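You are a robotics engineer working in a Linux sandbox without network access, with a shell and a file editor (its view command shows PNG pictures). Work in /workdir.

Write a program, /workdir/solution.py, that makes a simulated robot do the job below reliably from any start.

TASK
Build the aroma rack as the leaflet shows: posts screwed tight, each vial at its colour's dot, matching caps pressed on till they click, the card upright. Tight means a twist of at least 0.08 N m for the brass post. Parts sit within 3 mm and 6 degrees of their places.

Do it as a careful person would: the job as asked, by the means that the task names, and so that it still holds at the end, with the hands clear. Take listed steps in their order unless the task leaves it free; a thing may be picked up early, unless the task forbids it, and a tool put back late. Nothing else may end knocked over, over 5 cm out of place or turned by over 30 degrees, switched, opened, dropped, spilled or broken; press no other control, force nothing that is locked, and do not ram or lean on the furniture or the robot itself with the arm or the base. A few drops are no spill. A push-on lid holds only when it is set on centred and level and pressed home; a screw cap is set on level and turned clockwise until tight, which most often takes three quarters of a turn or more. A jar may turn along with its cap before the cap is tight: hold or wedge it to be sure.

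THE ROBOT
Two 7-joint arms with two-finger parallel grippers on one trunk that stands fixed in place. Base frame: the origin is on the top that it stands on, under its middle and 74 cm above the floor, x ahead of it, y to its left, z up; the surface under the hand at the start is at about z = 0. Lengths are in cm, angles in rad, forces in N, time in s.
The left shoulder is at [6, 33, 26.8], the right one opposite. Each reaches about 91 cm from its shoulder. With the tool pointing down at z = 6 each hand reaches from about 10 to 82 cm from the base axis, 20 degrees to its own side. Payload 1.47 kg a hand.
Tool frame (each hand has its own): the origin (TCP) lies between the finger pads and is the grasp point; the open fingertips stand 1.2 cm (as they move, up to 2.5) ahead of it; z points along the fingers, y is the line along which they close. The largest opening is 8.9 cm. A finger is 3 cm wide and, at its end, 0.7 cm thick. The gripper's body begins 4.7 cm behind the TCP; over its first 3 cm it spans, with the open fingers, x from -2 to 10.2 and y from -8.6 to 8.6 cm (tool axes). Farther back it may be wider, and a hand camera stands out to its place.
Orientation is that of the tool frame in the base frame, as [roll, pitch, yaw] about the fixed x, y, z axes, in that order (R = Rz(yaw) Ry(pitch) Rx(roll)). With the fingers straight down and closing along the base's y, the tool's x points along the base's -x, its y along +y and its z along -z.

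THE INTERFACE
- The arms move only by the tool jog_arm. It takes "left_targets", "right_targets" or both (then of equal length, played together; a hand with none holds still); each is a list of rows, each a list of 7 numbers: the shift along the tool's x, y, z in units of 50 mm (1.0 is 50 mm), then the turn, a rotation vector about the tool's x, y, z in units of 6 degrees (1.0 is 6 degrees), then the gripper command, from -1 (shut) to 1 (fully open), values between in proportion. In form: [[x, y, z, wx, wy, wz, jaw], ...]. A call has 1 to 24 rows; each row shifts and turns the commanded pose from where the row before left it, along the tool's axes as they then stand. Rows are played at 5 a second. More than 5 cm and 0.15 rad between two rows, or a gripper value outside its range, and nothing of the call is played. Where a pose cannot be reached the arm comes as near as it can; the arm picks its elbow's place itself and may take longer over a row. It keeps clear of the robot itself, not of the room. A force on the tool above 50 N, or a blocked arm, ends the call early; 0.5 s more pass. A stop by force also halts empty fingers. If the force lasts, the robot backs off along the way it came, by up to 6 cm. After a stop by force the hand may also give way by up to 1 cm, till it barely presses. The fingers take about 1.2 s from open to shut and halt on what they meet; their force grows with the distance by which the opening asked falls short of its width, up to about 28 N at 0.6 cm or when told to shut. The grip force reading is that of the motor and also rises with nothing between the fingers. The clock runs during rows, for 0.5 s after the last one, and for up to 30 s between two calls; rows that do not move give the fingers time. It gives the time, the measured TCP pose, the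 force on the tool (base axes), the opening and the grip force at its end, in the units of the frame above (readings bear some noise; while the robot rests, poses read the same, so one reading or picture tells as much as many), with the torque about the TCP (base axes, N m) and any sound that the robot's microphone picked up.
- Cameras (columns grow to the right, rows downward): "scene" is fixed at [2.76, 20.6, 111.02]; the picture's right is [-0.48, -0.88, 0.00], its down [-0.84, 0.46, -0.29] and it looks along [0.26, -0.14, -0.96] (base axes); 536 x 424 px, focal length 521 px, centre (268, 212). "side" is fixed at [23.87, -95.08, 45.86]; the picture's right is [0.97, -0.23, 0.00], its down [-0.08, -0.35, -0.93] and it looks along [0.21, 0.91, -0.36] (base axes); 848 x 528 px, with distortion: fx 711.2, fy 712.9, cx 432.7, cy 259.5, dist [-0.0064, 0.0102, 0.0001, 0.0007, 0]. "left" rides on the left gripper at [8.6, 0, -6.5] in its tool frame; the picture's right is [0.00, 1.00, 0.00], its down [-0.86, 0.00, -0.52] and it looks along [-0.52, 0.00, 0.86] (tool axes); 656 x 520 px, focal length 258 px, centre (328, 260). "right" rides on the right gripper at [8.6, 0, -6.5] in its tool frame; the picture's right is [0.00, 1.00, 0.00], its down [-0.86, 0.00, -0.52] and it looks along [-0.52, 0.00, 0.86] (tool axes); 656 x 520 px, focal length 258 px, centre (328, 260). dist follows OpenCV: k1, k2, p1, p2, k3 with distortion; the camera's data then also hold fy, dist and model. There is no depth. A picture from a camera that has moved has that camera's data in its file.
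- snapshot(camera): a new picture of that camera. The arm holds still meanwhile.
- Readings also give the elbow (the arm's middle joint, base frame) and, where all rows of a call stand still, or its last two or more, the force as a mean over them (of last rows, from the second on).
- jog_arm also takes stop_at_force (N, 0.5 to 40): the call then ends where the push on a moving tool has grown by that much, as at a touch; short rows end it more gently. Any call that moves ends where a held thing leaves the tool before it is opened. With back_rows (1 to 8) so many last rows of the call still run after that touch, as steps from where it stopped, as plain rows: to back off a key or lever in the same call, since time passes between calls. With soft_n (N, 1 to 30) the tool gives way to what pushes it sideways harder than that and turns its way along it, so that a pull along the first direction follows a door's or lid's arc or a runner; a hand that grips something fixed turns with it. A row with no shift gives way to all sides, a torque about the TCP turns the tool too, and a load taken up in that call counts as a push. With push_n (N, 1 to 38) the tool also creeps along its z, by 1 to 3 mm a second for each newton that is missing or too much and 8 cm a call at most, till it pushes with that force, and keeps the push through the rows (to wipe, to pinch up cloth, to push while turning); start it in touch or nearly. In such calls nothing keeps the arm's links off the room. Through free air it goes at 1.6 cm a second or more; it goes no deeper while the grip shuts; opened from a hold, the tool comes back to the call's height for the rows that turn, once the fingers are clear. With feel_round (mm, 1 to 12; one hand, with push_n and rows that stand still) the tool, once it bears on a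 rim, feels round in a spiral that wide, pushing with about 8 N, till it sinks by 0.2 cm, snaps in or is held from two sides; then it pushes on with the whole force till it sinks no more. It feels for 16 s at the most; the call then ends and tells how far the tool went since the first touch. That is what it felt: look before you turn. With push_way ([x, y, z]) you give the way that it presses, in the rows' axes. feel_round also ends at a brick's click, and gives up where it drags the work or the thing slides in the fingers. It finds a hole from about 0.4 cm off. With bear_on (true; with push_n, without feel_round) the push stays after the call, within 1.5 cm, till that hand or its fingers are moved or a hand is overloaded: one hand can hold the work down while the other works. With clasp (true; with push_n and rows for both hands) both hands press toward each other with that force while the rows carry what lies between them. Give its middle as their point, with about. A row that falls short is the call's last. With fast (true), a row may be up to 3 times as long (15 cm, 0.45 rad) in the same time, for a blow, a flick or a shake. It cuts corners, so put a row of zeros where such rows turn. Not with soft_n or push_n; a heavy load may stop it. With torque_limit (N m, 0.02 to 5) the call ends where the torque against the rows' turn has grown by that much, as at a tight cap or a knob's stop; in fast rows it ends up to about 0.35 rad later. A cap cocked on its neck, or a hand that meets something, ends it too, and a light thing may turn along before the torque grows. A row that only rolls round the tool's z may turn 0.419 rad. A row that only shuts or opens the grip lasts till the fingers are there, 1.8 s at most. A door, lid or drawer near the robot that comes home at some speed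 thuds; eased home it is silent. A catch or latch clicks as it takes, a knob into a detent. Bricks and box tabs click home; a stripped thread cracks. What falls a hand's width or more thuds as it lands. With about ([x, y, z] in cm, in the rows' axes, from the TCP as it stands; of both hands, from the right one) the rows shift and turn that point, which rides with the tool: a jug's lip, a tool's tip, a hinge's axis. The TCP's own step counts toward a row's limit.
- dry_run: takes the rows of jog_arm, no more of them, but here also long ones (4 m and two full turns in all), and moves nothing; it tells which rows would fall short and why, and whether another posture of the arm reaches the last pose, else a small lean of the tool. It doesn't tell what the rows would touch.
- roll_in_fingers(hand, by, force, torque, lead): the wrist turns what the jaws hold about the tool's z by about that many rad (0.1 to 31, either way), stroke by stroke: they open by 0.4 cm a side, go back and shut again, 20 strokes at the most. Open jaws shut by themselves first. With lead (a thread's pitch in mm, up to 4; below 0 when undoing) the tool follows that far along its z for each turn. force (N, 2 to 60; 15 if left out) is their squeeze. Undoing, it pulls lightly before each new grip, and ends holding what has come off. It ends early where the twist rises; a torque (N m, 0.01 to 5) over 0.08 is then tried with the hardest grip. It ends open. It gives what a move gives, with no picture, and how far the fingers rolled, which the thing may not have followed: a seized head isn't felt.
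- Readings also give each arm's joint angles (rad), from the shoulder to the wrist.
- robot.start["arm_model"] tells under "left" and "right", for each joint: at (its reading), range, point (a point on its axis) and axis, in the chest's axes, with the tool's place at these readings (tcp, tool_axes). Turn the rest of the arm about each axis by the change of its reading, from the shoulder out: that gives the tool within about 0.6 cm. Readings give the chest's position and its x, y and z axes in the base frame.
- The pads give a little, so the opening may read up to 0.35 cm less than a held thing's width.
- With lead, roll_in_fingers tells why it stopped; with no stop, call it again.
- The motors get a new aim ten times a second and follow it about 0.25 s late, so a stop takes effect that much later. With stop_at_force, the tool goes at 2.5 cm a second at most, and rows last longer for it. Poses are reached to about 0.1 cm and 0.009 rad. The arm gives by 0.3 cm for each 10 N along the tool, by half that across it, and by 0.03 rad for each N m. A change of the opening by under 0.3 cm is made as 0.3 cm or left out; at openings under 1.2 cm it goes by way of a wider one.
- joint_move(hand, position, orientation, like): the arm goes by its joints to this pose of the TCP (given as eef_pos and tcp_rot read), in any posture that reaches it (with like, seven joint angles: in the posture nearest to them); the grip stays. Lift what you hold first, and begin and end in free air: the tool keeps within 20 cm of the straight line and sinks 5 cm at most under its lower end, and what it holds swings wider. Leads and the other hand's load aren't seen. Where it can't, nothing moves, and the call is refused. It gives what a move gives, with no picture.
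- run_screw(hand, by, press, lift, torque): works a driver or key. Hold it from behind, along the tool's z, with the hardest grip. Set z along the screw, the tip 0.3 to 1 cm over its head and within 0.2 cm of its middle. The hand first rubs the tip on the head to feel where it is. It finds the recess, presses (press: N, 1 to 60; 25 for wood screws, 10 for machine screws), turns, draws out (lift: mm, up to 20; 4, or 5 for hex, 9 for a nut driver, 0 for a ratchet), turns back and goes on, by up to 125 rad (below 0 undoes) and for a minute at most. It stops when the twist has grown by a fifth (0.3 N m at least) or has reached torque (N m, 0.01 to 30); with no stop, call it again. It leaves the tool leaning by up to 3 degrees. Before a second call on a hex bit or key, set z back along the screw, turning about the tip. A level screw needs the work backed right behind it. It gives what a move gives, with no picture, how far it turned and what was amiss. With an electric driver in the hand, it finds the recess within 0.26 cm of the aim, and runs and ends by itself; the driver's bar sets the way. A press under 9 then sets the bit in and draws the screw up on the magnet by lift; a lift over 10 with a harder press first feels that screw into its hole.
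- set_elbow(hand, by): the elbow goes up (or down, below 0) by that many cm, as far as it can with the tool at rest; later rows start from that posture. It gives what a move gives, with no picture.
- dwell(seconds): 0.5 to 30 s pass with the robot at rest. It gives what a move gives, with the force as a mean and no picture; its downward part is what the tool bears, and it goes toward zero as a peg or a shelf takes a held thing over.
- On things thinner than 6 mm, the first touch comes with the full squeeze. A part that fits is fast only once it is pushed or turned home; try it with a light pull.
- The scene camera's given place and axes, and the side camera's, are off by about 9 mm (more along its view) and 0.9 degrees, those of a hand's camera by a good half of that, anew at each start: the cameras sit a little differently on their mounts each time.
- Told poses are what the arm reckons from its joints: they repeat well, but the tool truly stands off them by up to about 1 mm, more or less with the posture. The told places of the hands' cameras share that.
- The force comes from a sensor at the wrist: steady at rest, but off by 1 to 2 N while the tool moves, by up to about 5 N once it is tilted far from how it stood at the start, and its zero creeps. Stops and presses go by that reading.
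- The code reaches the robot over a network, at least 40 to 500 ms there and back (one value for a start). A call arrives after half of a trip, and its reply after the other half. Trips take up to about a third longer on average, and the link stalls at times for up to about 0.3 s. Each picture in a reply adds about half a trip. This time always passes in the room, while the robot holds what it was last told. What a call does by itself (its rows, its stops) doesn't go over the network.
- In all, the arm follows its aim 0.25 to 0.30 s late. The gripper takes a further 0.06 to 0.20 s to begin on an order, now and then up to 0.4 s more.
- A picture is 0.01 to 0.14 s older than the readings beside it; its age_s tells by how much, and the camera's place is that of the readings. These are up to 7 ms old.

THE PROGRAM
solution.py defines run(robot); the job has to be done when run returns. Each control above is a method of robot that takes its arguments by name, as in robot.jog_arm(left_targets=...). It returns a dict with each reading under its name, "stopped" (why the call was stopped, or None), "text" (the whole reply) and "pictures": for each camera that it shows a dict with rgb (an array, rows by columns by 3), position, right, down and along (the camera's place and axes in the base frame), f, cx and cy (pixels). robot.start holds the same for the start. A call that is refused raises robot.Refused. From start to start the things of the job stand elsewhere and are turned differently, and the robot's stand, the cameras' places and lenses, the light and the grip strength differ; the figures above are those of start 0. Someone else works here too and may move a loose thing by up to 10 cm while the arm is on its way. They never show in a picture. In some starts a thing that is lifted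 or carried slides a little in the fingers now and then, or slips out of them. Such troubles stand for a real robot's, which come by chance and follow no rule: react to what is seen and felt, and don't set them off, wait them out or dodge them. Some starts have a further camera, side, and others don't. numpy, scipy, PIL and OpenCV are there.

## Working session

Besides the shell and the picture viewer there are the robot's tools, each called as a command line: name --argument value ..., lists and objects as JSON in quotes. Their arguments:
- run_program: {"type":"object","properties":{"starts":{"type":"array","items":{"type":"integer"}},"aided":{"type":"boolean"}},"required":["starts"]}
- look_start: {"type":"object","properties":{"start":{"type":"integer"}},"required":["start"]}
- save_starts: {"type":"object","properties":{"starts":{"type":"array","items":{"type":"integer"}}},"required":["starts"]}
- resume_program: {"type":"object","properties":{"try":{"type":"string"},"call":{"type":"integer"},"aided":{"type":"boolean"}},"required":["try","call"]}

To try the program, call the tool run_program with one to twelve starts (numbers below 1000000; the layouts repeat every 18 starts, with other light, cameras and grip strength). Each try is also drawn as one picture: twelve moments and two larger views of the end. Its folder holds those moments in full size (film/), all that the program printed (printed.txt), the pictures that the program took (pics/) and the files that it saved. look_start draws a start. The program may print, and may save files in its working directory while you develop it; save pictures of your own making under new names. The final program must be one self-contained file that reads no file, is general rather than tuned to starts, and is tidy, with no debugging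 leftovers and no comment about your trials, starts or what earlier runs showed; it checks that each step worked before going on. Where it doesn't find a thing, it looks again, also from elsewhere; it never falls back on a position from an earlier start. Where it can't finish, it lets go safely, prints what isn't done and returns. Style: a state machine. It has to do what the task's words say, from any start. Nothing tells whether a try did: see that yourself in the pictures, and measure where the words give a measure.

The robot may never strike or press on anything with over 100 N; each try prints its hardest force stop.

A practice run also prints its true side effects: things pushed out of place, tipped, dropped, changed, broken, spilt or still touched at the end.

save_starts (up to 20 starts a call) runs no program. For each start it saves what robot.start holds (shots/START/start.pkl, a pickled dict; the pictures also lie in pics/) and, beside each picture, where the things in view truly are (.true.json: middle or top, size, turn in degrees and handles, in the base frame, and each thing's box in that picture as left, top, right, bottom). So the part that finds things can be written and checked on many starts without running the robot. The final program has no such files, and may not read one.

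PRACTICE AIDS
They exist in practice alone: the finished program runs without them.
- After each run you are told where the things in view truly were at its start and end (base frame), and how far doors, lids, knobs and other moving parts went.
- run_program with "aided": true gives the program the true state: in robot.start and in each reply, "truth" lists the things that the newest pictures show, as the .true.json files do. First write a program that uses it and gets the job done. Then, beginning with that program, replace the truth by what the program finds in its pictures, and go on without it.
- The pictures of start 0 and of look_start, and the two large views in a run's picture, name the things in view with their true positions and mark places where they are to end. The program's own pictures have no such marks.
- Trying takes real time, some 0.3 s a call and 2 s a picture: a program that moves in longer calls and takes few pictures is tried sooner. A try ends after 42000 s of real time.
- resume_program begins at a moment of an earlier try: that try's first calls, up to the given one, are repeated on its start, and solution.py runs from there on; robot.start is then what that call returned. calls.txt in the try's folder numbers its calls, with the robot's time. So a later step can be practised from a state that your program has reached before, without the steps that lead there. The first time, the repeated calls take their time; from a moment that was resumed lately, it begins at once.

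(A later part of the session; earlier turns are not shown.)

```bash
cd /workdir; cat src/i_grip.py
```

```text
# ---------------------------------------------------------------------------------------------
# Choosing grips
# ---------------------------------------------------------------------------------------------

WIDTHS = {"base": BASE[1], "rail": RAIL[1], "card": CARD[1], "post": 2 * POST_RADIUS, "vial": 2 * VIAL_RADIUS,
          "cap": 2 * CAP_RADIUS}
PAD_HALF, PAD_LENGTH = 1.5, 3.0

Grip = namedtuple("Grip", "cost tool width opening")
Way = namedtuple("Way", "cost frame tool rise posture")
Carry = namedtuple("Carry", "cost hand grip pick place")


def with_plays(cost, tips, rotation, width):
    """A grip with the fingertips' middle at tips: approached wide open, and barely open for tight places."""
    tool = pose(tips - rotation[:, 2] * reach_of_tips(width), rotation)
    return [Grip(cost + extra, tool, width, min(OPEN, width + 2 * play)) for play, extra in ((0.8, 0.0), (0.3, 0.9))]


def end_grips(kind, lowest, pitches, short=0.0):
    """Grips from above the upper end of a round part, down to that height and so far short of its axis."""
    grips = []
    for pitch in pitches:
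        rotation, lean = tool_down(0, pitch * DEG), abs(math.sin(pitch * DEG))
        tips = EZ * (lowest + PAD_HALF * lean) + EX * np.sign(rotation[0, 2]) * (1.3 * lean - short)
        grips += with_plays(abs(pitch) / 20 + 2 * short, tips, rotation, WIDTHS[kind])
    return grips


def side_grips(kind, heights, pitches, best_pitch):
    """Grips across a round part, centred at the heights, no deeper than they can be while it lies."""
    grips, axis = [], np.outer(np.arange(-4, 4, 0.05), EZ)
    for (rank, height), pitch, less in itertools.product(enumerate(heights), pitches, (0.0, 0.22)):
        for rotation in (tool_down(0, pitch * DEG), tool_down(0, -pitch * DEG)):
            depth = min(1.0, WIDTHS[kind] / 2 - 0.16) - less - PAD_HALF * abs(math.cos(pitch * DEG))
            tips = EX * np.sign(rotation[0, 2]) * depth
            local = (axis - tips) @ rotation
            held = axis[(np.abs(local[:, 0]) < PAD_HALF) & (local[:, 2] < 0) & (local[:, 2] > -PAD_LENGTH)]
            cost = 0.3 * rank + abs(pitch - best_pitch) / 25 + 5 * less
            grips += with_plays(cost, tips + height * EZ - held.mean(0), rotation, WIDTHS[kind])
    return grips


def tipping_grips(frame):
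    """Grips on a cap, upright in the frame, whose fingertips clear the ground both as it stands and as it lies."""
    grips = []
    for rank, pitch in enumerate(symmetric(60, 66, 53, 46)):
        rotation, angle = tool_down(0, pitch * DEG), abs(pitch * DEG)
        beyond = np.sign(rotation[0, 2]) * (CAP_RADIUS - 0.22 - PAD_HALF * math.cos(angle))
        tips = beyond, 0, 0.22 + PAD_HALF * math.sin(angle)
        grips += with_plays(0.5 + 0.15 * rank, apply(frame, tips), frame[:3, :3] @ rotation, WIDTHS["cap"])
    return grips


def lengthwise_grips(kind):
    """Grips on both ends of a round part that lies; they serve where its sides cannot be reached."""
    grips = []
    for (shift, depth, cost), sense in itertools.product(((0, 0.6, 1.5), (1.0, 0.45, 2), (-1.0, 0.45, 2)), (1, -1)):
        rotation = np.column_stack([sense * EY, sense * EZ, EX])
        grips += with_plays(cost, np.array([depth, shift, HEIGHTS[kind] / 2]), rotation, HEIGHTS[kind])
    return grips if HEIGHTS[kind] < OPEN - 1 else []


def flat_grips(kind, lowest, offsets, pitches, extra=0.0):
    """Grips from above across the width of the base, the rail or the card."""
    grips = []
    for (rank, x), pitch, yaw in itertools.product(enumerate(offsets), pitches, (0, math.pi)):
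        tips = np.array([x, 0, lowest + PAD_HALF * abs(math.sin(pitch * DEG))])
        grips += with_plays(extra + abs(pitch) / 20 + 0.3 * rank, tips, tool_down(yaw, pitch * DEG), WIDTHS[kind])
    return grips


def edge_grips(heights, pitches):
    """Grips on the side edges of a card that lies with its y up; those with pitch > 0 serve once it is upright too."""
    grips = []
    for (rank, pitch), (order, height), sense in itertools.product(enumerate(pitches), enumerate(heights), (1, -1)):
        forward = -EY * math.cos(pitch * DEG) - EZ * math.sin(pitch * DEG)
        tips = height * EZ + (PAD_HALF * abs(math.sin(pitch * DEG)) - 0.04) * EY
        rotation = np.column_stack([np.cross(sense * EX, forward), sense * EX, forward])
        grips += with_plays(0.4 * rank + 0.2 * order, tips, rotation, CARD[0])
    return grips


def symmetries(kind, angles=range(0, 360, 15)):
    angles = angles if kind in PAINTED else (0,) if kind == "base" else (0, 180)
    return np.array([flat_pose(0, 0, 0, angle * DEG) for angle in angles])


def spun_level(frame):
    """The pose of a round part that lies, turned about its axis so that its y is level."""
    across = unit(np.cross(EZ, frame[:3, 2]))
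    return pose(frame[:3, 3], np.column_stack([np.cross(across, frame[:3, 2]), across, frame[:3, 2]]))


BASE_OFFSETS = (1, 3, -1, 5, -3, 7, -5)
# Grips with which a part goes into its seat, and for round parts those to stand it up or lay it down.
SEAT_GRIPS = {
    "base": flat_grips("base", 0.4, BASE_OFFSETS, symmetric(0, 15, 30))
    + flat_grips("base", 1.12, BASE_OFFSETS, symmetric(0, 15), 1.5),
    "rail": flat_grips("rail", 0.16, symmetric(0, 2.2, 4.4, 6.6), (0,)),
    "card": flat_grips("card", 5.5, (0,), symmetric(0, 15, 30)),
    "post": end_grips("post", 1.7, (0,)),
    "vial": end_grips("vial", 7.0, symmetric(0, 15, 30)),
    "cap": end_grips("cap", 0.25, (0,))}
STAND_GRIPS = {
    "post": end_grips("post", 1.7, symmetric(0, 15, 30, 45)) + side_grips("post", (3.2, 2.4), (65, 50, 78), 65),
    "vial": end_grips("vial", 6.0, symmetric(0, 15, 30, 45))
    + side_grips("vial", (6.0, 7.0, 5.0, 7.8), (65, 50, 78), 65),
    "cap": end_grips("cap", 0.25, symmetric(0, 15, 30, 45, 60)) + tipping_grips(np.eye(4))
    + end_grips("cap", 0.2, symmetric(2, 12, 22, 32), 0.9)}
LAY_HEIGHTS = {"post": (2.2, 3.3, 1.0, 4.3, 0.0), "cap": (0.85,),
               "vial": (4.6, 3.6, 5.6, 2.6, 6.6, 1.6, 7.6, 0.8, 8.3, 0.0, 9.0)}
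LAY_GRIPS = {kind: side_grips(kind, heights, (90, 75, 105, 60, 120, 45, 135), 90) + lengthwise_grips(kind)
             for kind, heights in LAY_HEIGHTS.items()}
LAY_GRIPS["cap"] += tipping_grips(pose(CAP_HEIGHT * EZ, turn(EY * math.pi)))
LAY_GRIPS["card"] = edge_grips((4.5, 2.5, 6.5, 1.0, 8.0), symmetric(0, 20, 40))
EDGE_GRIPS = edge_grips((6.5, 4.5), (30, 18, 45))
DETOUR = 2.5


class GripPlanner:
    """Finds a hand and a grip with which a part can be both taken and set where it has to go."""

    def __init__(self, planner):
        self.planner, self.world = planner, planner.world
        self.avoid, self.failures, self.moved_from = [], Counter(), defaultdict(list)

    def shun(self, part, carry, way):
        """Makes a way that has failed, and the hand that tried it, dearer for later plans."""
        self.avoid.append(way.tool)
        self.failures[part, carry.hand] += 1

    def rise(self, part, frame):
        """How far over this pose the hand, with the part or without, is clear of the things around."""
        middle = middle_of(part, frame)
        around = {"base": 22, "rail": 17}.get(part.kind, 9)
        tops = [solid.frame[2, 3] + solid.extent[2] for solid in self.world.things([part])
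                if solid.distance(np.array([*middle[:2], solid.frame[2, 3]])) < around]
        return max([6.0] + [top + 2.8 - min(frame[2, 3], middle[2]) for top in tops])

    def squeeze(self, part, tools, grip, least=0.14):
        """What it costs that the hand comes near things on its way down to the tools; inf if too near."""
        costs = 5 * np.abs(tools[:, 2, 1])
        costs[(np.abs(tools[:, 2, 1]) > 0.4) | (tools[:, 2, 2] > -0.15)] = np.inf
        for failed in self.avoid:
            costs += 1.5 * (np.abs(tools - failed)[:, :3].max(1) < (0.3, 0.3, 0.3, 0.6)).all(1)
        for width, heights in ((grip.width, (0,)), (grip.opening, (0,)), (grip.opening, (0, 1, 2.2, 3.5, 5, 7))):
            todo = np.flatnonzero(costs < np.inf)
            if len(todo):
                line = np.stack([shifted(tools[todo], height * EZ) for height in heights], 1)
                ground, others = (gaps.min(1) for gaps in self.planner.hand_gaps(line, width, [part]))
                fits = (ground > least - 0.06) & (others > least)
                costs[todo] += np.where(fits, 2 * np.maximum(0, 0.7 - others) ** 2, np.inf)
        return costs

    def open_ways(self, part, places, grip, facing=None):
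        """The ways down to the places, given as (cost, pose), on which the hand has room.

        The card's faces look alike, but it is turned round only where it has to be taken by its edges.
        """
        ways = []
        for cost, frame in places:
            if part.kind in PAINTED and is_lying(frame):
                frames = spun_level(frame) @ symmetries(part.kind, np.add.outer((0, 180), (0, 7, -7, 15, -15)).ravel())
            else:
                frames = frame @ symmetries(part.kind)[:1 if grip.width == CARD[1] else None]
            tools, rise = frames @ grip.tool, self.rise(part, frame)
            costs = cost + self.squeeze(part, tools, grip)
            if facing is not None:
                costs += 0.1 * np.clip(((tools[:, :3, 3] - facing) * tools[:, :3, 0])[:, :2].sum(1), 0, 12)
            ways += [Way(*way, rise, None) for way in zip(costs, frames, tools) if way[0] < np.inf]
        return sorted(ways, key=lambda way: way.cost)[:60]

    def best_way(self, hand, ways, opening):
        lines = np.array([[shifted(way.tool, share * way.rise * EZ) for share in (1, 0.5, 0)] for way in ways])
        postures, costs = self.planner.postures(hand, lines, opening)
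        costs += [way.cost for way in ways]
        best = int(np.argmin(costs))
        return ways[best]._replace(cost=costs[best], posture=postures[best])

    def carry(self, part, goals, grips, facing=None):
        """The cheapest carry of the part to one of the goals, given as (cost, pose); None if there is none."""
        best = None
        for grip in sorted(grips, key=lambda grip: grip.cost):
            if best is not None and best.cost < grip.cost + 0.6:
                break
            picks = self.open_ways(part, [(0.0, part.pose)], grip)
            places = self.open_ways(part, goals, grip, facing) if picks else []
            for hand in HANDS if places else ():
                pick = self.best_way(hand, picks, grip.opening)
                if pick.cost < np.inf:
                    place = self.best_way(hand, places, grip.opening)
                    cost = grip.cost + pick.cost + place.cost + 0.5 * self.failures[part, hand]
                    if cost < (np.inf if best is None else best.cost):
                        best = Carry(cost, hand, grip, pick, place)
        return best

    def room_for(self, part, frames, margin):
        """The gap, up to the margin, that the part would have to other things at each of the poses."""
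        return clearance(self.world.things([part]) + self.world.frame + self.world.room(),
                         place_spheres(frames, COVERS[part.kind]), margin)

    def stands(self, part, near, count=3):
        """Free places on the board, as (cost, pose), to stand a round part on; close to the point is cheap."""
        world = self.world
        frames = world.board @ np.array([flat_pose(x, y, BOARD_TOP)
                                         for x in range(-12, 13, 2) for y in range(-34, 35, 2)])
        points = frames[:, :3, 3]
        costs = 0.01 * np.linalg.norm(points - near, axis=1) + 0.4 * (6 - self.room_for(part, frames, 6.0))
        costs += 0.03 * np.abs(points[:, 0] - 35) + 0.02 * np.maximum(0, np.abs(points[:, 1]) - 20)
        chosen = []
        for index in np.argsort(costs):
            if len(chosen) < count and all(length(points[index] - points[other]) > 7 for other in chosen):
                chosen.append(index)
        return [(costs[index] - costs.min(), frames[index]) for index in chosen]

    def couches(self, part, near):
        """Free places, as (cost, pose), to lay a round part or the card down on; none is like one that it has had."""
        middle, earlier = pose(-HEIGHTS[part.kind] / 2 * EZ), self.moved_from[part]

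        def is_new(frame):
            return all(length(middle_of(part, frame) - middle_of(part, old)) > 5 or frame[:3, 2] @ old[:3, 2] < 0.6
                       for old in earlier + [part.pose])

        places = [(cost + len(earlier), lying_pose(frame[:3, 3] + WIDTHS[part.kind] / 2 * EZ, yaw) @ middle)
                  for cost, frame in self.stands(part, near, 2 + len(earlier)) for yaw in np.arange(0, 360, 45) * DEG]
        return [(cost, frame) for cost, frame in places
                if is_new(frame) and self.room_for(part, frame[None], 1.0)[0] > 0.3]

    def bed_costs(self, frames):
        """How ill each pose suits the base: it has to lie wholly on the board, clear of things and in easy reach."""
        corners = place_spheres(frames, sphere_grid((-19, 19), (-3.9, 3.9), (0,), 0))[..., :3]
        gaps, rows = self.room_for(self.world.base, frames, 4.0), frames @ (ROW_X, 0, 0, 1)
        swept = place_spheres(frames, sphere_grid((ROW_X - PIN_HOLE_X, ROW_X + PIN_HOLE_X), (ROW_Y,), (9.5,), 5.5))
        gaps = np.minimum(gaps, 4 * clearance(self.world.things([self.world.base]) + self.world.frame, swept, 1.0))
        costs = 0.5 * (4 - gaps) + 0.12 * np.abs(rows[:, 0] - 30) + 0.03 * np.abs(rows[:, 1]) + np.abs(frames[:, 0, 0])
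        return np.where(self.world.on_board(corners, 0.3).all(1) & (gaps > 0.8), costs, np.inf)

    def beds(self, count=6):
        """The best places for the base, as (cost, pose)."""
        world = self.world
        yaw = math.copysign(math.pi / 2, heading((inverse(world.board) @ world.base.pose)[:3, 0]))
        frames = world.board @ np.array([flat_pose(x, y, BOARD_TOP, yaw + skew * DEG) for x in range(-11, 11)
                                         for y in range(-12, 13, 2) for skew in symmetric(0, 10, 20)])
        costs = self.bed_costs(frames)
        return [(costs[index], frames[index]) for index in np.argsort(costs)[:count] if costs[index] < np.inf]

    def base_carry(self):
        """A carry that puts the base flat on the board in easy reach; None if it lies well enough."""
        base, beds = self.world.base, self.beds()
        here = self.bed_costs(base.pose[None])[0] if tilt(base.pose) < 0.7 * DEG else np.inf
        if not beds or here < beds[0][0] + 1.0:
            return None
        carry = self.carry(base, beds, SEAT_GRIPS["base"])
        if carry is None and here == np.inf:
            raise Hopeless("the base cannot be gripped")
        return carry

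    def next_carry(self, part, seats):
        """The next carry on the part's way to a seat: that seat, or None for a place in between, and the carry."""
        base, kind, options = self.world.base.pose, part.kind, []
        grips = SEAT_GRIPS[kind] if part.pose[2, 2] > 0.7 else []
        stopovers = [(self.stands, STAND_GRIPS), (self.couches, LAY_GRIPS)] if kind in PAINTED else []
        if kind == "card" and tilt(part.pose) > 10 * DEG:
            grips, stopovers = grips + EDGE_GRIPS, [(self.couches, LAY_GRIPS)]
        for seat in seats:
            carry = self.carry(part, [(0.0, base @ seat)], grips, apply(base, (ROW_X, 0, 0)))
            options += [(carry.cost, seat, carry)] if carry else []
        detour, near = DETOUR if options else 0.0, (part.pose[:3, 3] + apply(base, seats[0][:3, 3])) / 2
        for goals, grips in stopovers:
            if all(option[0] > detour + 0.5 for option in options):
                carry = self.carry(part, goals(part, near), grips[kind])
                options += [(carry.cost + detour, None, carry)] if carry else []
            detour += DETOUR
        return min(options, key=lambda option: option[0], default=(0, None, None))[1:]

    def shifts(self, part):
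        """Level shifts, as (cost, shift), that would slide a hemmed-in part into the open; the best come first."""
        world, frame = self.world, part.pose
        along = frame[:3, 2] if is_lying(frame) else frame[:3, 0]
        if part.kind == "card" or (part.kind in PAINTED and not is_lying(frame)):
            ways = [(0.4 * (angle % 90 > 0), level(heading(along) + angle * DEG)) for angle in range(0, 360, 30)]
        else:
            ways = [(0.8 * (skew != 0), level(heading(along) + (back + skew) * DEG))
                    for back in (0, 180) for skew in symmetric(0, 20)]
        options = []
        for (cost, way), far in itertools.product(ways, (4, 7, 11, 16)):
            path = np.array([shifted(frame, step * way) for step in range(far + 1)])
            over_ground = clearance(world.ground(), place_spheres(path, COVERS[part.kind]))
            gaps = np.minimum(self.room_for(part, path, 5.0), 5 + 20 * over_ground)
            end = middle_of(part, path[-1])[:2]
            graze = max(0.0, min(gaps[0], 0) - gaps.min() - 0.25)
            if graze < 0.6 and ((TABLE_LOW + 10 < end) & (end < TABLE_HIGH - 10)).all():
                options.append((cost + 10 * graze + 0.12 * far - self.room_for(part, path[-1:], 4.0)[0], far * way))
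        return sorted(options, key=lambda option: option[0])

    def behind(self, part, way):
        """Where the fingertips start to push the part that way; None if they would pass over it."""
        body, middle = place_spheres(part.pose, COVERS[part.kind]), middle_of(part)
        ahead = body[:, :3] @ way - body[:, 3]
        *rear, radius = body[ahead < ahead.min() + 0.2].mean(0)
        tips = rear - (radius + 2.3) * way
        if part.kind == "card":
            tips = middle + (tips - middle) @ way * way
        floor = self.world.floor(tips + np.outer((-1.5, 0, 1.5), way)).max()
        tips[2] = max(rear[2] - 0.35, floor + 0.28)
        return tips if floor < rear[2] + 0.2 else None

    def push(self, part):
        """A stroke of the shut fingertips that slides the part into the open, as a carry; None if there is none."""
        leans = [lean for lean in itertools.product(symmetric(0, 15, 30), repeat=2) if math.hypot(*lean) < 35]
        turns = np.array([pose(rotation=tool_down(yaw * DEG, pitch * DEG, roll * DEG))
                          for yaw in range(0, 360, 30) for pitch, roll in leans])
        turns = turns @ pose(-reach_of_tips(0.0) * EZ)
        fingers = place_spheres(turns, hand_spheres(0.0))
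        turns[:, 2, 3] -= (fingers[..., 2] - fingers[..., 3]).min(1)
        rise, best = self.rise(part, part.pose), None
        for cost, shift in self.shifts(part):
            if best is not None and best.cost < cost + 1:
                break
            tips, stroke = self.behind(part, unit(shift)), shift + 1.5 * unit(shift)
            if tips is None:
                continue
            starts = flat_pose(*tips, heading(shift)) @ turns
            costs = cost + 4 * (1 + starts[:, 2, 2]) + np.abs(starts[:, :3, 0] @ unit(shift))
            for failed in self.avoid:
                costs += 1.5 * (np.linalg.norm(starts[:, :3, 3] - failed[:3, 3], axis=1) < 1.5)
            steps = [(height * EZ, ()) for height in (0, 1.5, 3, 5, 7)]
            steps += [(share * stroke + height * EZ, [part]) for share in np.linspace(1, 0.1, 10) for height in (0, 4)]
            for step, without in steps:
                todo = np.flatnonzero(costs < np.inf)
                if len(todo):
                    gaps = np.min(self.planner.hand_gaps(shifted(starts[todo], step), 0.0, without), 0)
                    costs[todo[gaps < 0.15]] = np.inf
            todo = np.argsort(costs)[:min(60, np.isfinite(costs).sum())]
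            lines = np.stack([shifted(starts[todo], step)
                              for step in (rise * EZ, 0, stroke / 2, stroke, stroke + rise * EZ)], 1)
            for hand in HANDS if len(todo) else ():
                postures, strain = self.planner.postures(hand, lines, 0.0)
                strain += costs[todo] + 0.5 * self.failures[part, hand]
                index = np.argmin(strain)
                if strain[index] < (np.inf if best is None else best.cost):
                    ways = [Way(0.0, shifted(part.pose, moved), lines[index, row], rise, postures[index])
                            for moved, row in ((0, 1), (shift, 3))]
                    best = Carry(strain[index], hand, Grip(0.0, None, 0.0, 0.0), *ways)
        return best
```

```bash
cd /workdir; cat src/j_hands.py src/k_fit.py; sed -n 80,140p src/c_world.py
```

```text
# ---------------------------------------------------------------------------------------------
# Taking and setting down
# ---------------------------------------------------------------------------------------------

TOUCH = 5.0
# Fingers that shut from wider than this swing forward so far that they would ram the ground if they missed.
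WIDE_GRIP = 5.0
# How far a held part may have moved: as the fingers shut, while they hold it, and once it has slid.
# The axes are those of the finger pads, with z downward.
SHUT_DOUBT = np.array([0.03, 0.03, 0.003, 0.003, 0.003, 0.003])
HELD_DOUBT = np.array([0.003, 0.003, 0.05, 0.001, 0.003, 0.001])
SLID_DOUBT = np.array([0.02, 0.003, 0.15, 0.001, 0.02, 0.001])
SLIDES = [(slide, 0) for slide in (0.35, 0.8, 1.3, 1.9)]
SWINGS = [(0.2, swing * DEG) for swing in symmetric(2, 5, 9, 14, 20)]
# How each part may slide down and swing between the pads; a cap may also creep up, and the card is gauged by touch.
MISHAPS = {"base": SLIDES + SWINGS, "rail": SLIDES + SWINGS, "post": SLIDES, "vial": SLIDES,
           "cap": SLIDES + [(-0.5, 0)]}
# The offsets, along and across the pads, at which a part that has caught on a rim is lowered again; a card that
# is held by its edges only has to find the line of its slot.
FEELERS = [np.zeros(3)] + [radius * level((first + angle) * DEG) for radius, first in
                           ((0.1, 0), (0.2, 0), (0.2, 45), (0.3, 0)) for angle in (0, 180, 90, 270)]
EDGE_FEELERS = [0.065 * step * EX for step in symmetric(*range(8))]
HOLDER_DEPTHS = {"post": RING_HEIGHT, "vial": CUP_HEIGHT, "card": CARD_STAND[2]}


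class Hands:
    """Takes a part, carries it and sets it down, looking and feeling at each step."""

    def __init__(self, body, eyes):
        self.body, self.eyes, self.world = body, eyes, eyes.world
        self.grips = GripPlanner(body.planner)
        self.part = self.carry = self.hand = self.origin = self.width = self.score = None

    @property
    def is_holding(self):
        return self.hand is not None and self.body.load[self.hand] is not None

    @property
    def is_by_edges(self):
        return self.part.kind == "card" and self.carry.grip.width == CARD[0]

    def matched(self, frame, like):
        """The part's pose, turned about its own symmetry to be nearest to the other pose."""
        if self.part.kind in PAINTED:
            return pose(frame[:3, 3], align(like[:3, 2], frame[:3, 2]) @ like[:3, :3])
        return min(frame @ symmetries(self.part.kind), key=lambda option: gap(option, like)[1])

    def tool_for(self, frame):
        return frame @ inverse(self.body.load[self.hand][1])

    def held_pose(self):
        return self.body.tool(self.hand) @ self.body.load[self.hand][1]

    def height_over(self, frame):
        return self.held_pose()[2, 3] - frame[2, 3]

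    def approach(self, part, carry):
        """Brings the open fingers down around the part, having looked again where it is."""
        body, eyes, hand, grip, way = self.body, self.eyes, carry.hand, carry.grip, carry.pick
        self.part, self.carry, self.hand = part, carry, hand
        cramped = body.planner.arm_gap(hand, way.posture[None], OPEN)[0] < 0
        body.reach(hand, shifted(way.tool, way.rise * EZ), way.posture, grip.opening if cramped else OPEN)
        views = [eyes.snap(hand)]
        eyes.review(views, [part])
        if not eyes.confirm(part, views, SURE / 2 if part.kind in PAINTED else SURE):
            raise Lost(part, "is not at its place")
        tool = self.matched(part.pose, way.frame) @ grip.tool
        if self.grips.squeeze(part, tool[None], grip, 0.04)[0] == np.inf:
            raise Trouble(f"the {part.name} needs another grip")
        body.jaw[hand] = grip.opening
        body.go(hand, shifted(tool, way.rise * EZ), speed=6, settle=5)
        body.retreat[hand] = body.aim[hand]
        if not body.move(hand, tool, stop_at_force=TOUCH):
            note("touched", body.tool(hand)[:3, 3] - tool[:3, 3], sound(body))
            if not body.reading["stopped"] or gap(body.tool(hand), tool)[0] > 0.25:
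                raise Lost(part, "could not be reached")
            body.go(hand, shifted(body.aim[hand], 0.08 * EZ))
        close = [eyes.snap(hand)]
        if eyes.in_view(part, close) > 0.25:
            if eyes.refit(part, close)[0] < SURE / 3 or not eyes.confirm(part, views + close, SURE / 2):
                raise Lost(part, "has left its place")
        self.origin = self.matched(part.pose, way.frame)
        aside = (self.origin @ grip.tool - body.tool(hand))[:3, 3] * (1, 1, 0)
        if length(aside) > 0.05:
            body.go(hand, shifted(body.aim[hand], aside), stop_at_force=TOUCH)
        if self.is_by_edges:
            room = np.min(body.planner.hand_gaps(body.aim[hand][None], grip.width, [part]))
            body.move(hand, shifted(body.aim[hand], -np.clip(room, 0.15, 0.7) * EZ), speed=1, stop_at_force=TOUCH)
        body.heard = []

    def lift(self):
        """Shuts the fingers on the part and raises it clear of the things around."""
        body, part, hand, grip = self.body, self.part, self.hand, self.carry.grip
        self.width = body.set_jaw(hand, grip.width - 1.1 if grip.width > WIDE_GRIP else 0.0)
        note("grip", self.width, body.reading[hand + "_grip_force"], body.force(hand))
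        if not -min(0.45, grip.width / 2) < self.width - grip.width < 0.25:
            raise Lost(part, "is not between the fingers")
        body.load[hand], self.score = (part, inverse(body.tool(hand)) @ self.origin), 0.0
        self.check_load(SHUT_DOUBT)
        body.go(hand, shifted(body.aim[hand], 2.5 * EZ), speed=4, settle=0)
        body.back_off(hand)
        self.check_load()

    def feel_load(self):
        if self.body.opening(self.hand) < self.width - min(0.4, self.width / 2):
            self.part.last, self.part.pose = middle_of(self.part, self.held_pose()), None
            self.body.load[self.hand] = None
            raise Lost(self.part, "has slipped out of the fingers")

    def check_load(self, doubt=HELD_DOUBT):
        """Makes sure that the part is still held, and finds how it sits in the fingers; gives the view."""
        self.feel_load()
        part, in_hand = self.body.load[self.hand]
        view, hiders = self.eyes.snap(self.hand), self.world.things([part])
        across = view.tool[:3, 1]
        along = unit(np.cross(EZ, across))
        pinch = pose(apply(view.tool, 1.5 * EZ), np.column_stack([along, across, np.cross(along, across)]))

        def fitted(slide, swing, leeway):
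            start = pinch @ pose(slide * EZ, turn(swing * EY)) @ inverse(pinch) @ view.tool @ in_hand
            frame = fit(OUTLINES[part.kind], start, [view], leeway, NEAR, pinch, hiders)
            return merit(part, frame, [view], hiders), frame

        score, frame = fitted(0, 0, doubt)
        if score < min(0.55, self.score - 0.1) and part.kind in MISHAPS:
            best = max((fitted(*mishap, SLID_DOUBT) for mishap in MISHAPS[part.kind]), key=lambda option: option[0])
            score, frame = best if best[0] > score + 0.18 else (score, frame)
        found = inverse(view.tool) @ frame
        note("in hand", score, found[:3, 3] - in_hand[:3, 3],
             turn_vector(found[:3, :3] @ in_hand[:3, :3].T) / DEG, self.body.opening(self.hand), part=part, frame=frame)
        self.body.load[self.hand], part.pose, self.score = (part, found), frame, score
        return view

    def bring(self, way):
        """Carries the part to the top of the way down and gives a view from there."""
        body, hand = self.body, self.hand
        body.reach(hand, shifted(way.tool, way.rise * EZ), way.posture)
        body.rest()
        body.retreat[hand] = body.aim[hand]
        return self.check_load()

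    def lower(self, frame, entry, home):
        """Lowers the part from over a rim that is entry above the pose until it bears less than home above it."""
        body, hand = self.body, self.hand
        across = unit(body.tool(hand)[:3, 1] * (1, 1, 0))
        feelers = EDGE_FEELERS if self.is_by_edges else FEELERS
        for x, y, _ in feelers if entry else feelers[:1]:
            goal = shifted(self.tool_for(frame), x * np.cross(EZ, across) + y * across)
            for height, speed in ((entry + 0.5, 3), (-0.9, 1.5)):
                unhindered = body.move(hand, shifted(goal, height * EZ), speed=speed, stop_at_force=TOUCH)
                self.feel_load()
            if unhindered:
                raise Trouble(f"the {self.part.name} finds nothing to rest on")
            note("lowered", (round(float(x), 2), round(float(y), 2)), body.tool(hand)[:3, 3] - goal[:3, 3], body.force(hand), sound(body))
            if self.height_over(frame) > home:
                self.check_load()
            if self.height_over(frame) < home:
                return
            body.go(hand, shifted(body.aim[hand], max(0.3, entry + 0.6 - self.height_over(frame)) * EZ), speed=3)
        raise Trouble(f"the {self.part.name} does not go down to its place")

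    def gauge(self, frame):
        """Feels how far down the part hangs by setting it on flat ground, where it has the given pose."""
        body, hand = self.body, self.hand
        above = shifted(self.tool_for(frame), self.height_over(frame) * EZ)
        if body.move(hand, above, shifted(self.tool_for(frame), -1.0 * EZ), stop_at_force=TOUCH):
            self.feel_load()
            raise Trouble(f"the {self.part.name} does not touch down")
        note("gauged", self.height_over(frame), sound(body))
        body.load[hand] = self.part, inverse(body.tool(hand)) @ shifted(self.held_pose(), -self.height_over(frame) * EZ)

    def release(self, frame):
        self.body.set_jaw(self.hand, self.carry.grip.opening)
        self.body.load[self.hand] = None
        self.body.take_aim(self.hand)
        self.world.place(self.part, frame)

    def set_down(self, way, frame, entry=0.0):
        """Carries the held part to a free place, lowers it until it bears and lets go."""
        hand, part = self.hand, self.part
        self.eyes.review([self.bring(way)], [part])
        self.lower(frame, entry, 0.8)
        self.release(frame)
        self.body.back_off(hand)
        if not self.eyes.confirm(part, [self.eyes.snap(hand)]):
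            raise Lost(part, "did not stay where it was set")

    def put_back(self):
        """Sets the held part down where it was taken from."""
        self.feel_load()
        entry = 0.0 if is_lying(self.origin) else HOLDER_DEPTHS.get(self.part.kind, 0.0)
        self.set_down(self.carry.pick, self.origin, entry)

    def put_aside(self):
        """Lowers the held part where the hand is until it bears on something, and lets go."""
        body, hand = self.body, self.hand
        if body.retreat[hand] is None:
            body.retreat[hand] = body.aim[hand]
        body.move(hand, shifted(body.aim[hand], -self.held_pose()[2, 3] * EZ), stop_at_force=TOUCH)
        self.release(self.held_pose())
        self.part.doubted = True

    def push(self, part, stroke):
        """Slides the part along with the shut fingertips; it has to be looked at afresh afterward.

        The card's edge is so low that the fingertips first have to feel where the ground is.
        """
        body, hand, way = self.body, stroke.hand, stroke.pick
        self.part, self.carry, self.hand = part, stroke, hand
        body.reach(hand, shifted(way.tool, way.rise * EZ), way.posture, 0.0)
        if not self.eyes.confirm(part, [self.eyes.snap(hand)], SURE / 2) or gap(part.pose, way.frame)[0] > 0.6:
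            raise Lost(part, "is not at its place")
        body.retreat[hand] = body.aim[hand]
        if not body.move(hand, way.tool, stop_at_force=TOUCH) and gap(body.tool(hand), way.tool)[0] > 0.25:
            raise Lost(part, "could not be reached")
        if part.kind == "card" and body.planner.hand_gaps(way.tool[None], 0.0)[0][0] < 0.35:
            body.move(hand, shifted(body.aim[hand], -0.7 * EZ), speed=1, stop_at_force=TOUCH / 2)
            note("ground", (body.tool(hand) - way.tool)[:3, 3], body.force(hand), sound(body))
            body.go(hand, shifted(body.aim[hand], 0.1 * EZ), speed=1)
        shift = (stroke.place.tool - way.tool)[:3, 3]
        body.move(hand, shifted(body.aim[hand], shift), speed=2, stop_at_force=TOUCH)
        share = (body.tool(hand) - way.tool)[:3, 3] @ shift / (shift @ shift)
        note("pushed", share, (body.tool(hand) - way.tool)[:3, 3], body.force(hand), sound(body))
        part.pose, part.doubted = between(way.frame, stroke.place.frame, share), True
        body.go(hand, shifted(body.aim[hand], -0.1 * share * shift), speed=4)
        body.back_off(hand)

    def withdraw(self):
        """Opens an empty hand that is down among the things and lifts it clear."""
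        if self.hand is not None and self.body.retreat[self.hand] is not None:
            self.body.set_jaw(self.hand, self.carry.grip.opening)
            self.body.back_off(self.hand)


# ---------------------------------------------------------------------------------------------
# Fitting parts to the rack
# ---------------------------------------------------------------------------------------------

# How far above its seat a part first meets the rack, and how far above it may come to rest.
ENTRY = {"post": STUD_HEIGHT, "rail": POST_LENGTH - POST_SHOULDER, "vial": POCKET_DEPTH + POST_SHOULDER + RAIL[2],
         "cap": 1.3, "card": HOLDER[2]}
HOME = {"post": 0.62, "rail": 0.25, "vial": 0.3, "cap": 0.45, "card": 0.7}
ON_POINT, UPRIGHT = 0.96, 1.4 * DEG
CANT, GUIDING = 12 * DEG, 15.0
TIGHT, THREAD, PRESSES = 0.12, 1.0, (24, 33, 40)


class Fitter:
    """Lowers a held part into its seat on the rack and fastens it there."""

    def __init__(self, hands):
        self.hands, self.body, self.eyes, self.world = hands, hands.body, hands.eyes, hands.world

    def sight(self, seat, view):
        """Where the view shows the seat to be; a cap's seat goes with its vial, which has some play."""
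        world, eyes, part = self.world, self.eyes, self.hands.part
        least = 0.3 if part is world.rail else 0.12
        if eyes.in_view(world.base, [view]) > least and not eyes.confirm(world.base, [view], SURE / 2):
            raise Lost(world.base, "is not at its place")
        frame = world.base.pose @ seat
        if part.kind == "cap":
            vial = world.vials[COLOURS.index(part.colour)]
            score, found = eyes.refit(vial, [view])
            if score < SURE / 4:
                vial.unseat()
                raise Lost(vial, "is no longer in its seat")
            aside = (apply(found, STOPPER[1] * EZ) - frame[:3, 3]) * (1, 1, 0)
            note("vial top", score, aside, part=vial, frame=found)
            frame = shifted(frame, aside) if score > SURE and length(aside) < 0.35 else frame
        return self.hands.matched(frame, self.hands.carry.place.frame)

    def peer(self):
        """A view of the base past the held rail, which hides it from straight above."""
        hand, across = self.hands.hand, self.world.base.pose[:3, 1]
        self.body.move(hand, shifted(self.body.aim[hand], math.copysign(8.0, across[0]) * across), stop_at_force=TOUCH)
        return self.hands.check_load()

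    def insert(self, seat):
        """Lowers the held part into the seat, having looked where that is from afar and from close by."""
        hands, kind = self.hands, self.hands.part.kind
        view = hands.bring(hands.carry.place)
        frame = self.sight(seat, self.peer() if kind == "rail" else view)
        over = ENTRY[kind] + (2.0 if kind == "cap" else 0.9)
        if kind == "card":
            hands.gauge(shifted(frame, -2.0 * self.world.base.pose[:3, 1]))
            self.body.go(hands.hand, shifted(self.body.aim[hands.hand], over * EZ), speed=4)
        self.body.go(hands.hand, shifted(hands.tool_for(frame), over * EZ), stop_at_force=TOUCH)
        frame = self.sight(seat, hands.check_load())
        if kind == "post":
            hands.lower(frame, ENTRY[kind], ON_POINT)
            if self.coax(frame):
                return
            self.body.go(hands.hand, shifted(self.body.aim[hands.hand], 0.9 * EZ), speed=3, stop_at_force=TOUCH)
            frame = self.sight(seat, hands.check_load())
        if hands.is_by_edges:
            self.sidle(frame)
        else:
            hands.lower(frame, ENTRY[kind], HOME[kind])

    def sidle(self, frame):
        """Enters a card that is held by its edges corner first, slides it to the slot's end and rights it there."""
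        body, hands, hand = self.body, self.hands, self.hands.hand
        along, across = self.world.base.pose[:3, :2].T
        corner = frame[:3, 3] + CARD[0] / 2 * along
        hands.lower(shifted(swung(frame, corner, CANT * across), -0.7 * along), ENTRY["card"], HOME["card"])
        body.go(hand, shifted(body.aim[hand], 0.6 * EZ), speed=2)
        body.move(hand, shifted(body.aim[hand], 1.2 * along), speed=0.8, stop_at_force=TOUCH)
        note("sidled", (hands.held_pose() - swung(frame, corner, CANT * across))[:3, 3] @ self.world.base.pose[:3, :3], body.force(hand), sound(body))
        body.go(hand, shifted(body.aim[hand], -0.08 * along), speed=1)
        upright = swung(body.aim[hand], corner + ENTRY["card"] * EZ, -CANT * across)
        if body.move(hand, upright, speed=2, stop_at_force=GUIDING):
            note("righted", (hands.held_pose() - frame)[:3, 3] @ self.world.base.pose[:3, :3], body.force(hand))
            body.move(hand, shifted(upright, -1.2 * EZ), speed=1, stop_at_force=TOUCH)
        note("sunk", (hands.held_pose() - frame)[:3, 3] @ self.world.base.pose[:3, :3], body.force(hand), sound(body))
        hands.feel_load()
        if hands.height_over(frame) > HOME["card"]:
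            raise Trouble("the card does not go down to its place")

    def coax(self, frame):
        """Works a post that has caught on the point of its stud down onto it; tells whether it went."""
        body, hands, hand = self.body, self.hands, self.hands.hand
        rolls = [0.08] * 5 + [-0.08] * 10 + [0.08] * 5
        wiggle = [body.row(hand, np.eye(4), flat_pose(0, 0, 0, roll)) for roll in rolls], dict(push_n=7, soft_n=2)
        spiral = body.still_rows(hand, 4), dict(push_n=9, feel_round=2)
        for rows, options in (wiggle, spiral, wiggle, spiral):
            if hands.height_over(frame) < HOME["post"]:
                break
            body.call("jog_arm", **{hand + "_targets": rows}, **options)
            body.take_aim(hand)
            hands.feel_load()
            note("coax", list(options), hands.height_over(frame), body.force(hand), sound(body))
        return hands.height_over(frame) < HOME["post"]

    def screw(self, seat):
        """Turns the post down its stud; tells whether it came to bear the torque."""
        body, hand = self.body, self.hands.hand
        wrist, tight = body.posture(hand)[6], False
        self.world.place(self.hands.part, self.world.base.pose @ seat)
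        body.load[hand] = None
        for _ in range(4):
            reply = body.call("roll_in_fingers", hand=hand, by=20.0, force=15, torque=TIGHT, lead=THREAD)
            note("roll", sound(body), self.body.tool(hand)[:3, 3] - body.aim[hand][:3, 3])
            tight = "torque" in (reply["stopped"] or "")
            if tight:
                break
        body.take_aim(hand)
        self.hands.release(self.world.base.pose @ seat)
        back = (wrist - body.posture(hand)[6]) * body.planner.arms[hand].wrist_sense
        body.go(hand, *[body.aim[hand] @ flat_pose(0, 0, 0, back * step / 4) for step in (1, 2, 3, 4)])
        return tight

    def press(self):
        """Lets go of the cap on its vial and presses it with the shut fingertips; tells whether it clicked."""
        body, hands, hand = self.body, self.hands, self.hands.hand
        cap = hands.held_pose() if hands.is_holding else hands.part.pose
        hands.release(cap)
        top = pose(apply(cap, (CAP_HEIGHT + reach_of_tips(0.0)) * EZ), body.aim[hand][:3, :3])
        body.go(hand, shifted(body.aim[hand], (CAP_HEIGHT + 0.6) * EZ), speed=4, settle=0)
        body.set_jaw(hand, 0.0)
        body.go(hand, shifted(top, 0.5 * EZ), speed=4)
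        for force in PRESSES:
            if self.has_clicked():
                break
            body.move(hand, shifted(top, -1.8 * EZ), speed=1.0, stop_at_force=force)
            note("press", force, body.tool(hand)[:3, 3] - top[:3, 3], body.force(hand), sound(body))
        return self.has_clicked()

    def has_clicked(self):
        return any(word in sound for sound in self.body.heard for word in ("snap", "click"))

    def steady(self, seat):
        """Lets go of the card in its slot and rights it between the barely open fingers while it leans."""
        body, hands, hand = self.body, self.hands, self.hands.hand
        frame = hands.matched(self.world.base.pose @ seat, hands.carry.place.frame)
        if not hands.is_holding:
            body.go(hand, frame @ hands.carry.grip.tool, speed=2, stop_at_force=TOUCH)
        hands.release(frame)
        for attempt in range(9):
            body.rest()
            lean = self.lean(seat, [self.eyes.snap(hand)])
            if abs(lean) < UPRIGHT:
                return
            if attempt:
                body.go(hand, shifted(body.aim[hand], math.copysign(0.06, lean) * self.world.base.pose[:3, 1]), speed=1)
            body.set_jaw(hand, CARD[1] + 0.06)
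            note("guided", body.opening(hand))
            body.rest(1.0)
            body.set_jaw(hand, hands.carry.grip.opening)

    def lean(self, seat, views):
        """By what angle about its lower edge the card leans in the slot."""
        slot = self.world.base.pose @ seat
        _, frame = fit_card_in_slot(slot, views, self.world.things([self.world.card]), across=0.03)
        note("lean", turn_vector(slot[:3, :3].T @ frame[:3, :3])[0] / DEG, part=self.world.card, frame=frame)
        return turn_vector(slot[:3, :3].T @ frame[:3, :3])[0]

    def is_seated(self, part, seat, views):
        """Whether the views bear out that the part is in its seat; the pale card shows less well than the rest."""
        frame, hiders = self.world.base.pose @ seat, self.world.things([part])
        outline, doubt = OUTLINES[part.kind], doubt_of(0.03, 0.2, 0.004, 0.003)
        fits = [fit(outline, shifted(frame, rise * EZ), views, doubt, hiders=hiders) for rise in (0.0, 0.5, 1.0)]
        score = max(merit(part, found, views, hiders) - 0.08 * (found[2, 3] - frame[2, 3]) for found in fits)
        note("seated", part.name, score, part=part, frame=frame)
        return score > (SURE / 2 if part.kind == "card" else SURE)
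def box(size, x=0.0, y=0.0, z=0.0):
    return Solid(pose((x, y, z + size[2] / 2)), np.array(size) / 2)


def cylinder(radius, height, x=0.0, y=0.0, z=0.0):
    return Solid(pose((x, y, z + height / 2)), (radius, radius, height / 2), True)


def clearance(solids, spheres, limit=6.0):
    """The least gap between the solids and each set of spheres, at most the limit."""
    points, radii = spheres[..., :3].reshape(-1, 3), spheres[..., 3].ravel()
    gaps = np.full(len(points), limit)
    pad = radii + limit
    low, high = points.min(0) - pad.max(), points.max(0) + pad.max()
    for solid in solids:
        middle = solid.frame[:3, 3]
        if (middle + solid.extent < low).any() or (middle - solid.extent > high).any():
            continue
        near = np.flatnonzero(points[:, 2] - pad < middle[2] + solid.extent[2])
        for axis in (1, 0):
            near = near[np.abs(points[near, axis] - middle[axis]) < pad[near] + solid.extent[axis]]
        gaps[near] = np.minimum(gaps[near], solid.distance(points[near]) - radii[near])
    return gaps.reshape(spheres.shape[:-1]).min(-1)


def place_spheres(frames, spheres):
    """The spheres as they stand in each of the frames."""
    centres = np.swapaxes(frames[..., :3, :3] @ spheres[:, :3].T, -1, -2) + frames[..., None, :3, 3]
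    return np.concatenate([centres, np.broadcast_to(spheres[:, 3:], centres.shape[:-1] + (1,))], -1)


def sphere_grid(xs, ys, zs, radius):
    return np.array([point + (radius,) for point in itertools.product(xs, ys, zs)], float)


SHAPES = {
    "base": [box(BASE), box(HOLDER, SLOT_X, ROW_Y, BASE[2])] + [
        cylinder(STUD_RADIUS, STUD_HEIGHT, ROW_X + x, ROW_Y, BASE[2]) for x in (-PIN_HOLE_X, PIN_HOLE_X)],
    "rail": [box(RAIL)],
    "card": [box(CARD)],
    "post": [cylinder(POST_RADIUS, POST_SHOULDER), cylinder(PIN_RADIUS, POST_LENGTH)],
    "vial": [cylinder(VIAL_RADIUS, BAND[1]), cylinder(STOPPER_RADIUS, STOPPER[1])],
    "cap": [cylinder(CAP_RADIUS, CAP_RIM)]}
COVERS = {
    "base": sphere_grid(np.linspace(-18.5, 18.5, 32), (-3.4, 0, 3.4), (0.6, 1.6), 0.6),
    "rail": sphere_grid(np.linspace(-13.6, 13.6, 30), (-1.55, 1.55), (0.45,), 0.45),
    "card": sphere_grid(np.linspace(-3.3, 3.3, 7), (0,), np.linspace(0.2, 8.8, 6), 0.2),
    "post": sphere_grid((0,), (0,), np.linspace(0.8, 4.8, 6), POST_RADIUS),
    "vial": sphere_grid((0,), (0,), np.linspace(1.2, 8.5, 8), VIAL_RADIUS),
    "cap": np.array([tuple(0.45 * level(a))[:2] + (0.92, 0.92) for a in np.arange(6) * 60 * DEG])}
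MAST = [cylinder(5.2, 5.5), cylinder(4.2, 10), box((20, 6.4, 3.8), -2.5, 0, 9.4),
        Solid(axis_pose((-8.4, 0, 40), (-13.8, 0, 56)), (2.5, 2.5, 30), True),
        box((24, 22, 40), -12, 0, 68)]


class Part:
    """One part of the kit; pose is None while its place is unknown."""

    def __init__(self, kind, colour=None, number=None):
        self.kind, self.colour, self.pose = kind, colour, None
        self.name = " ".join(str(word) for word in (colour, kind, number) if word)
```

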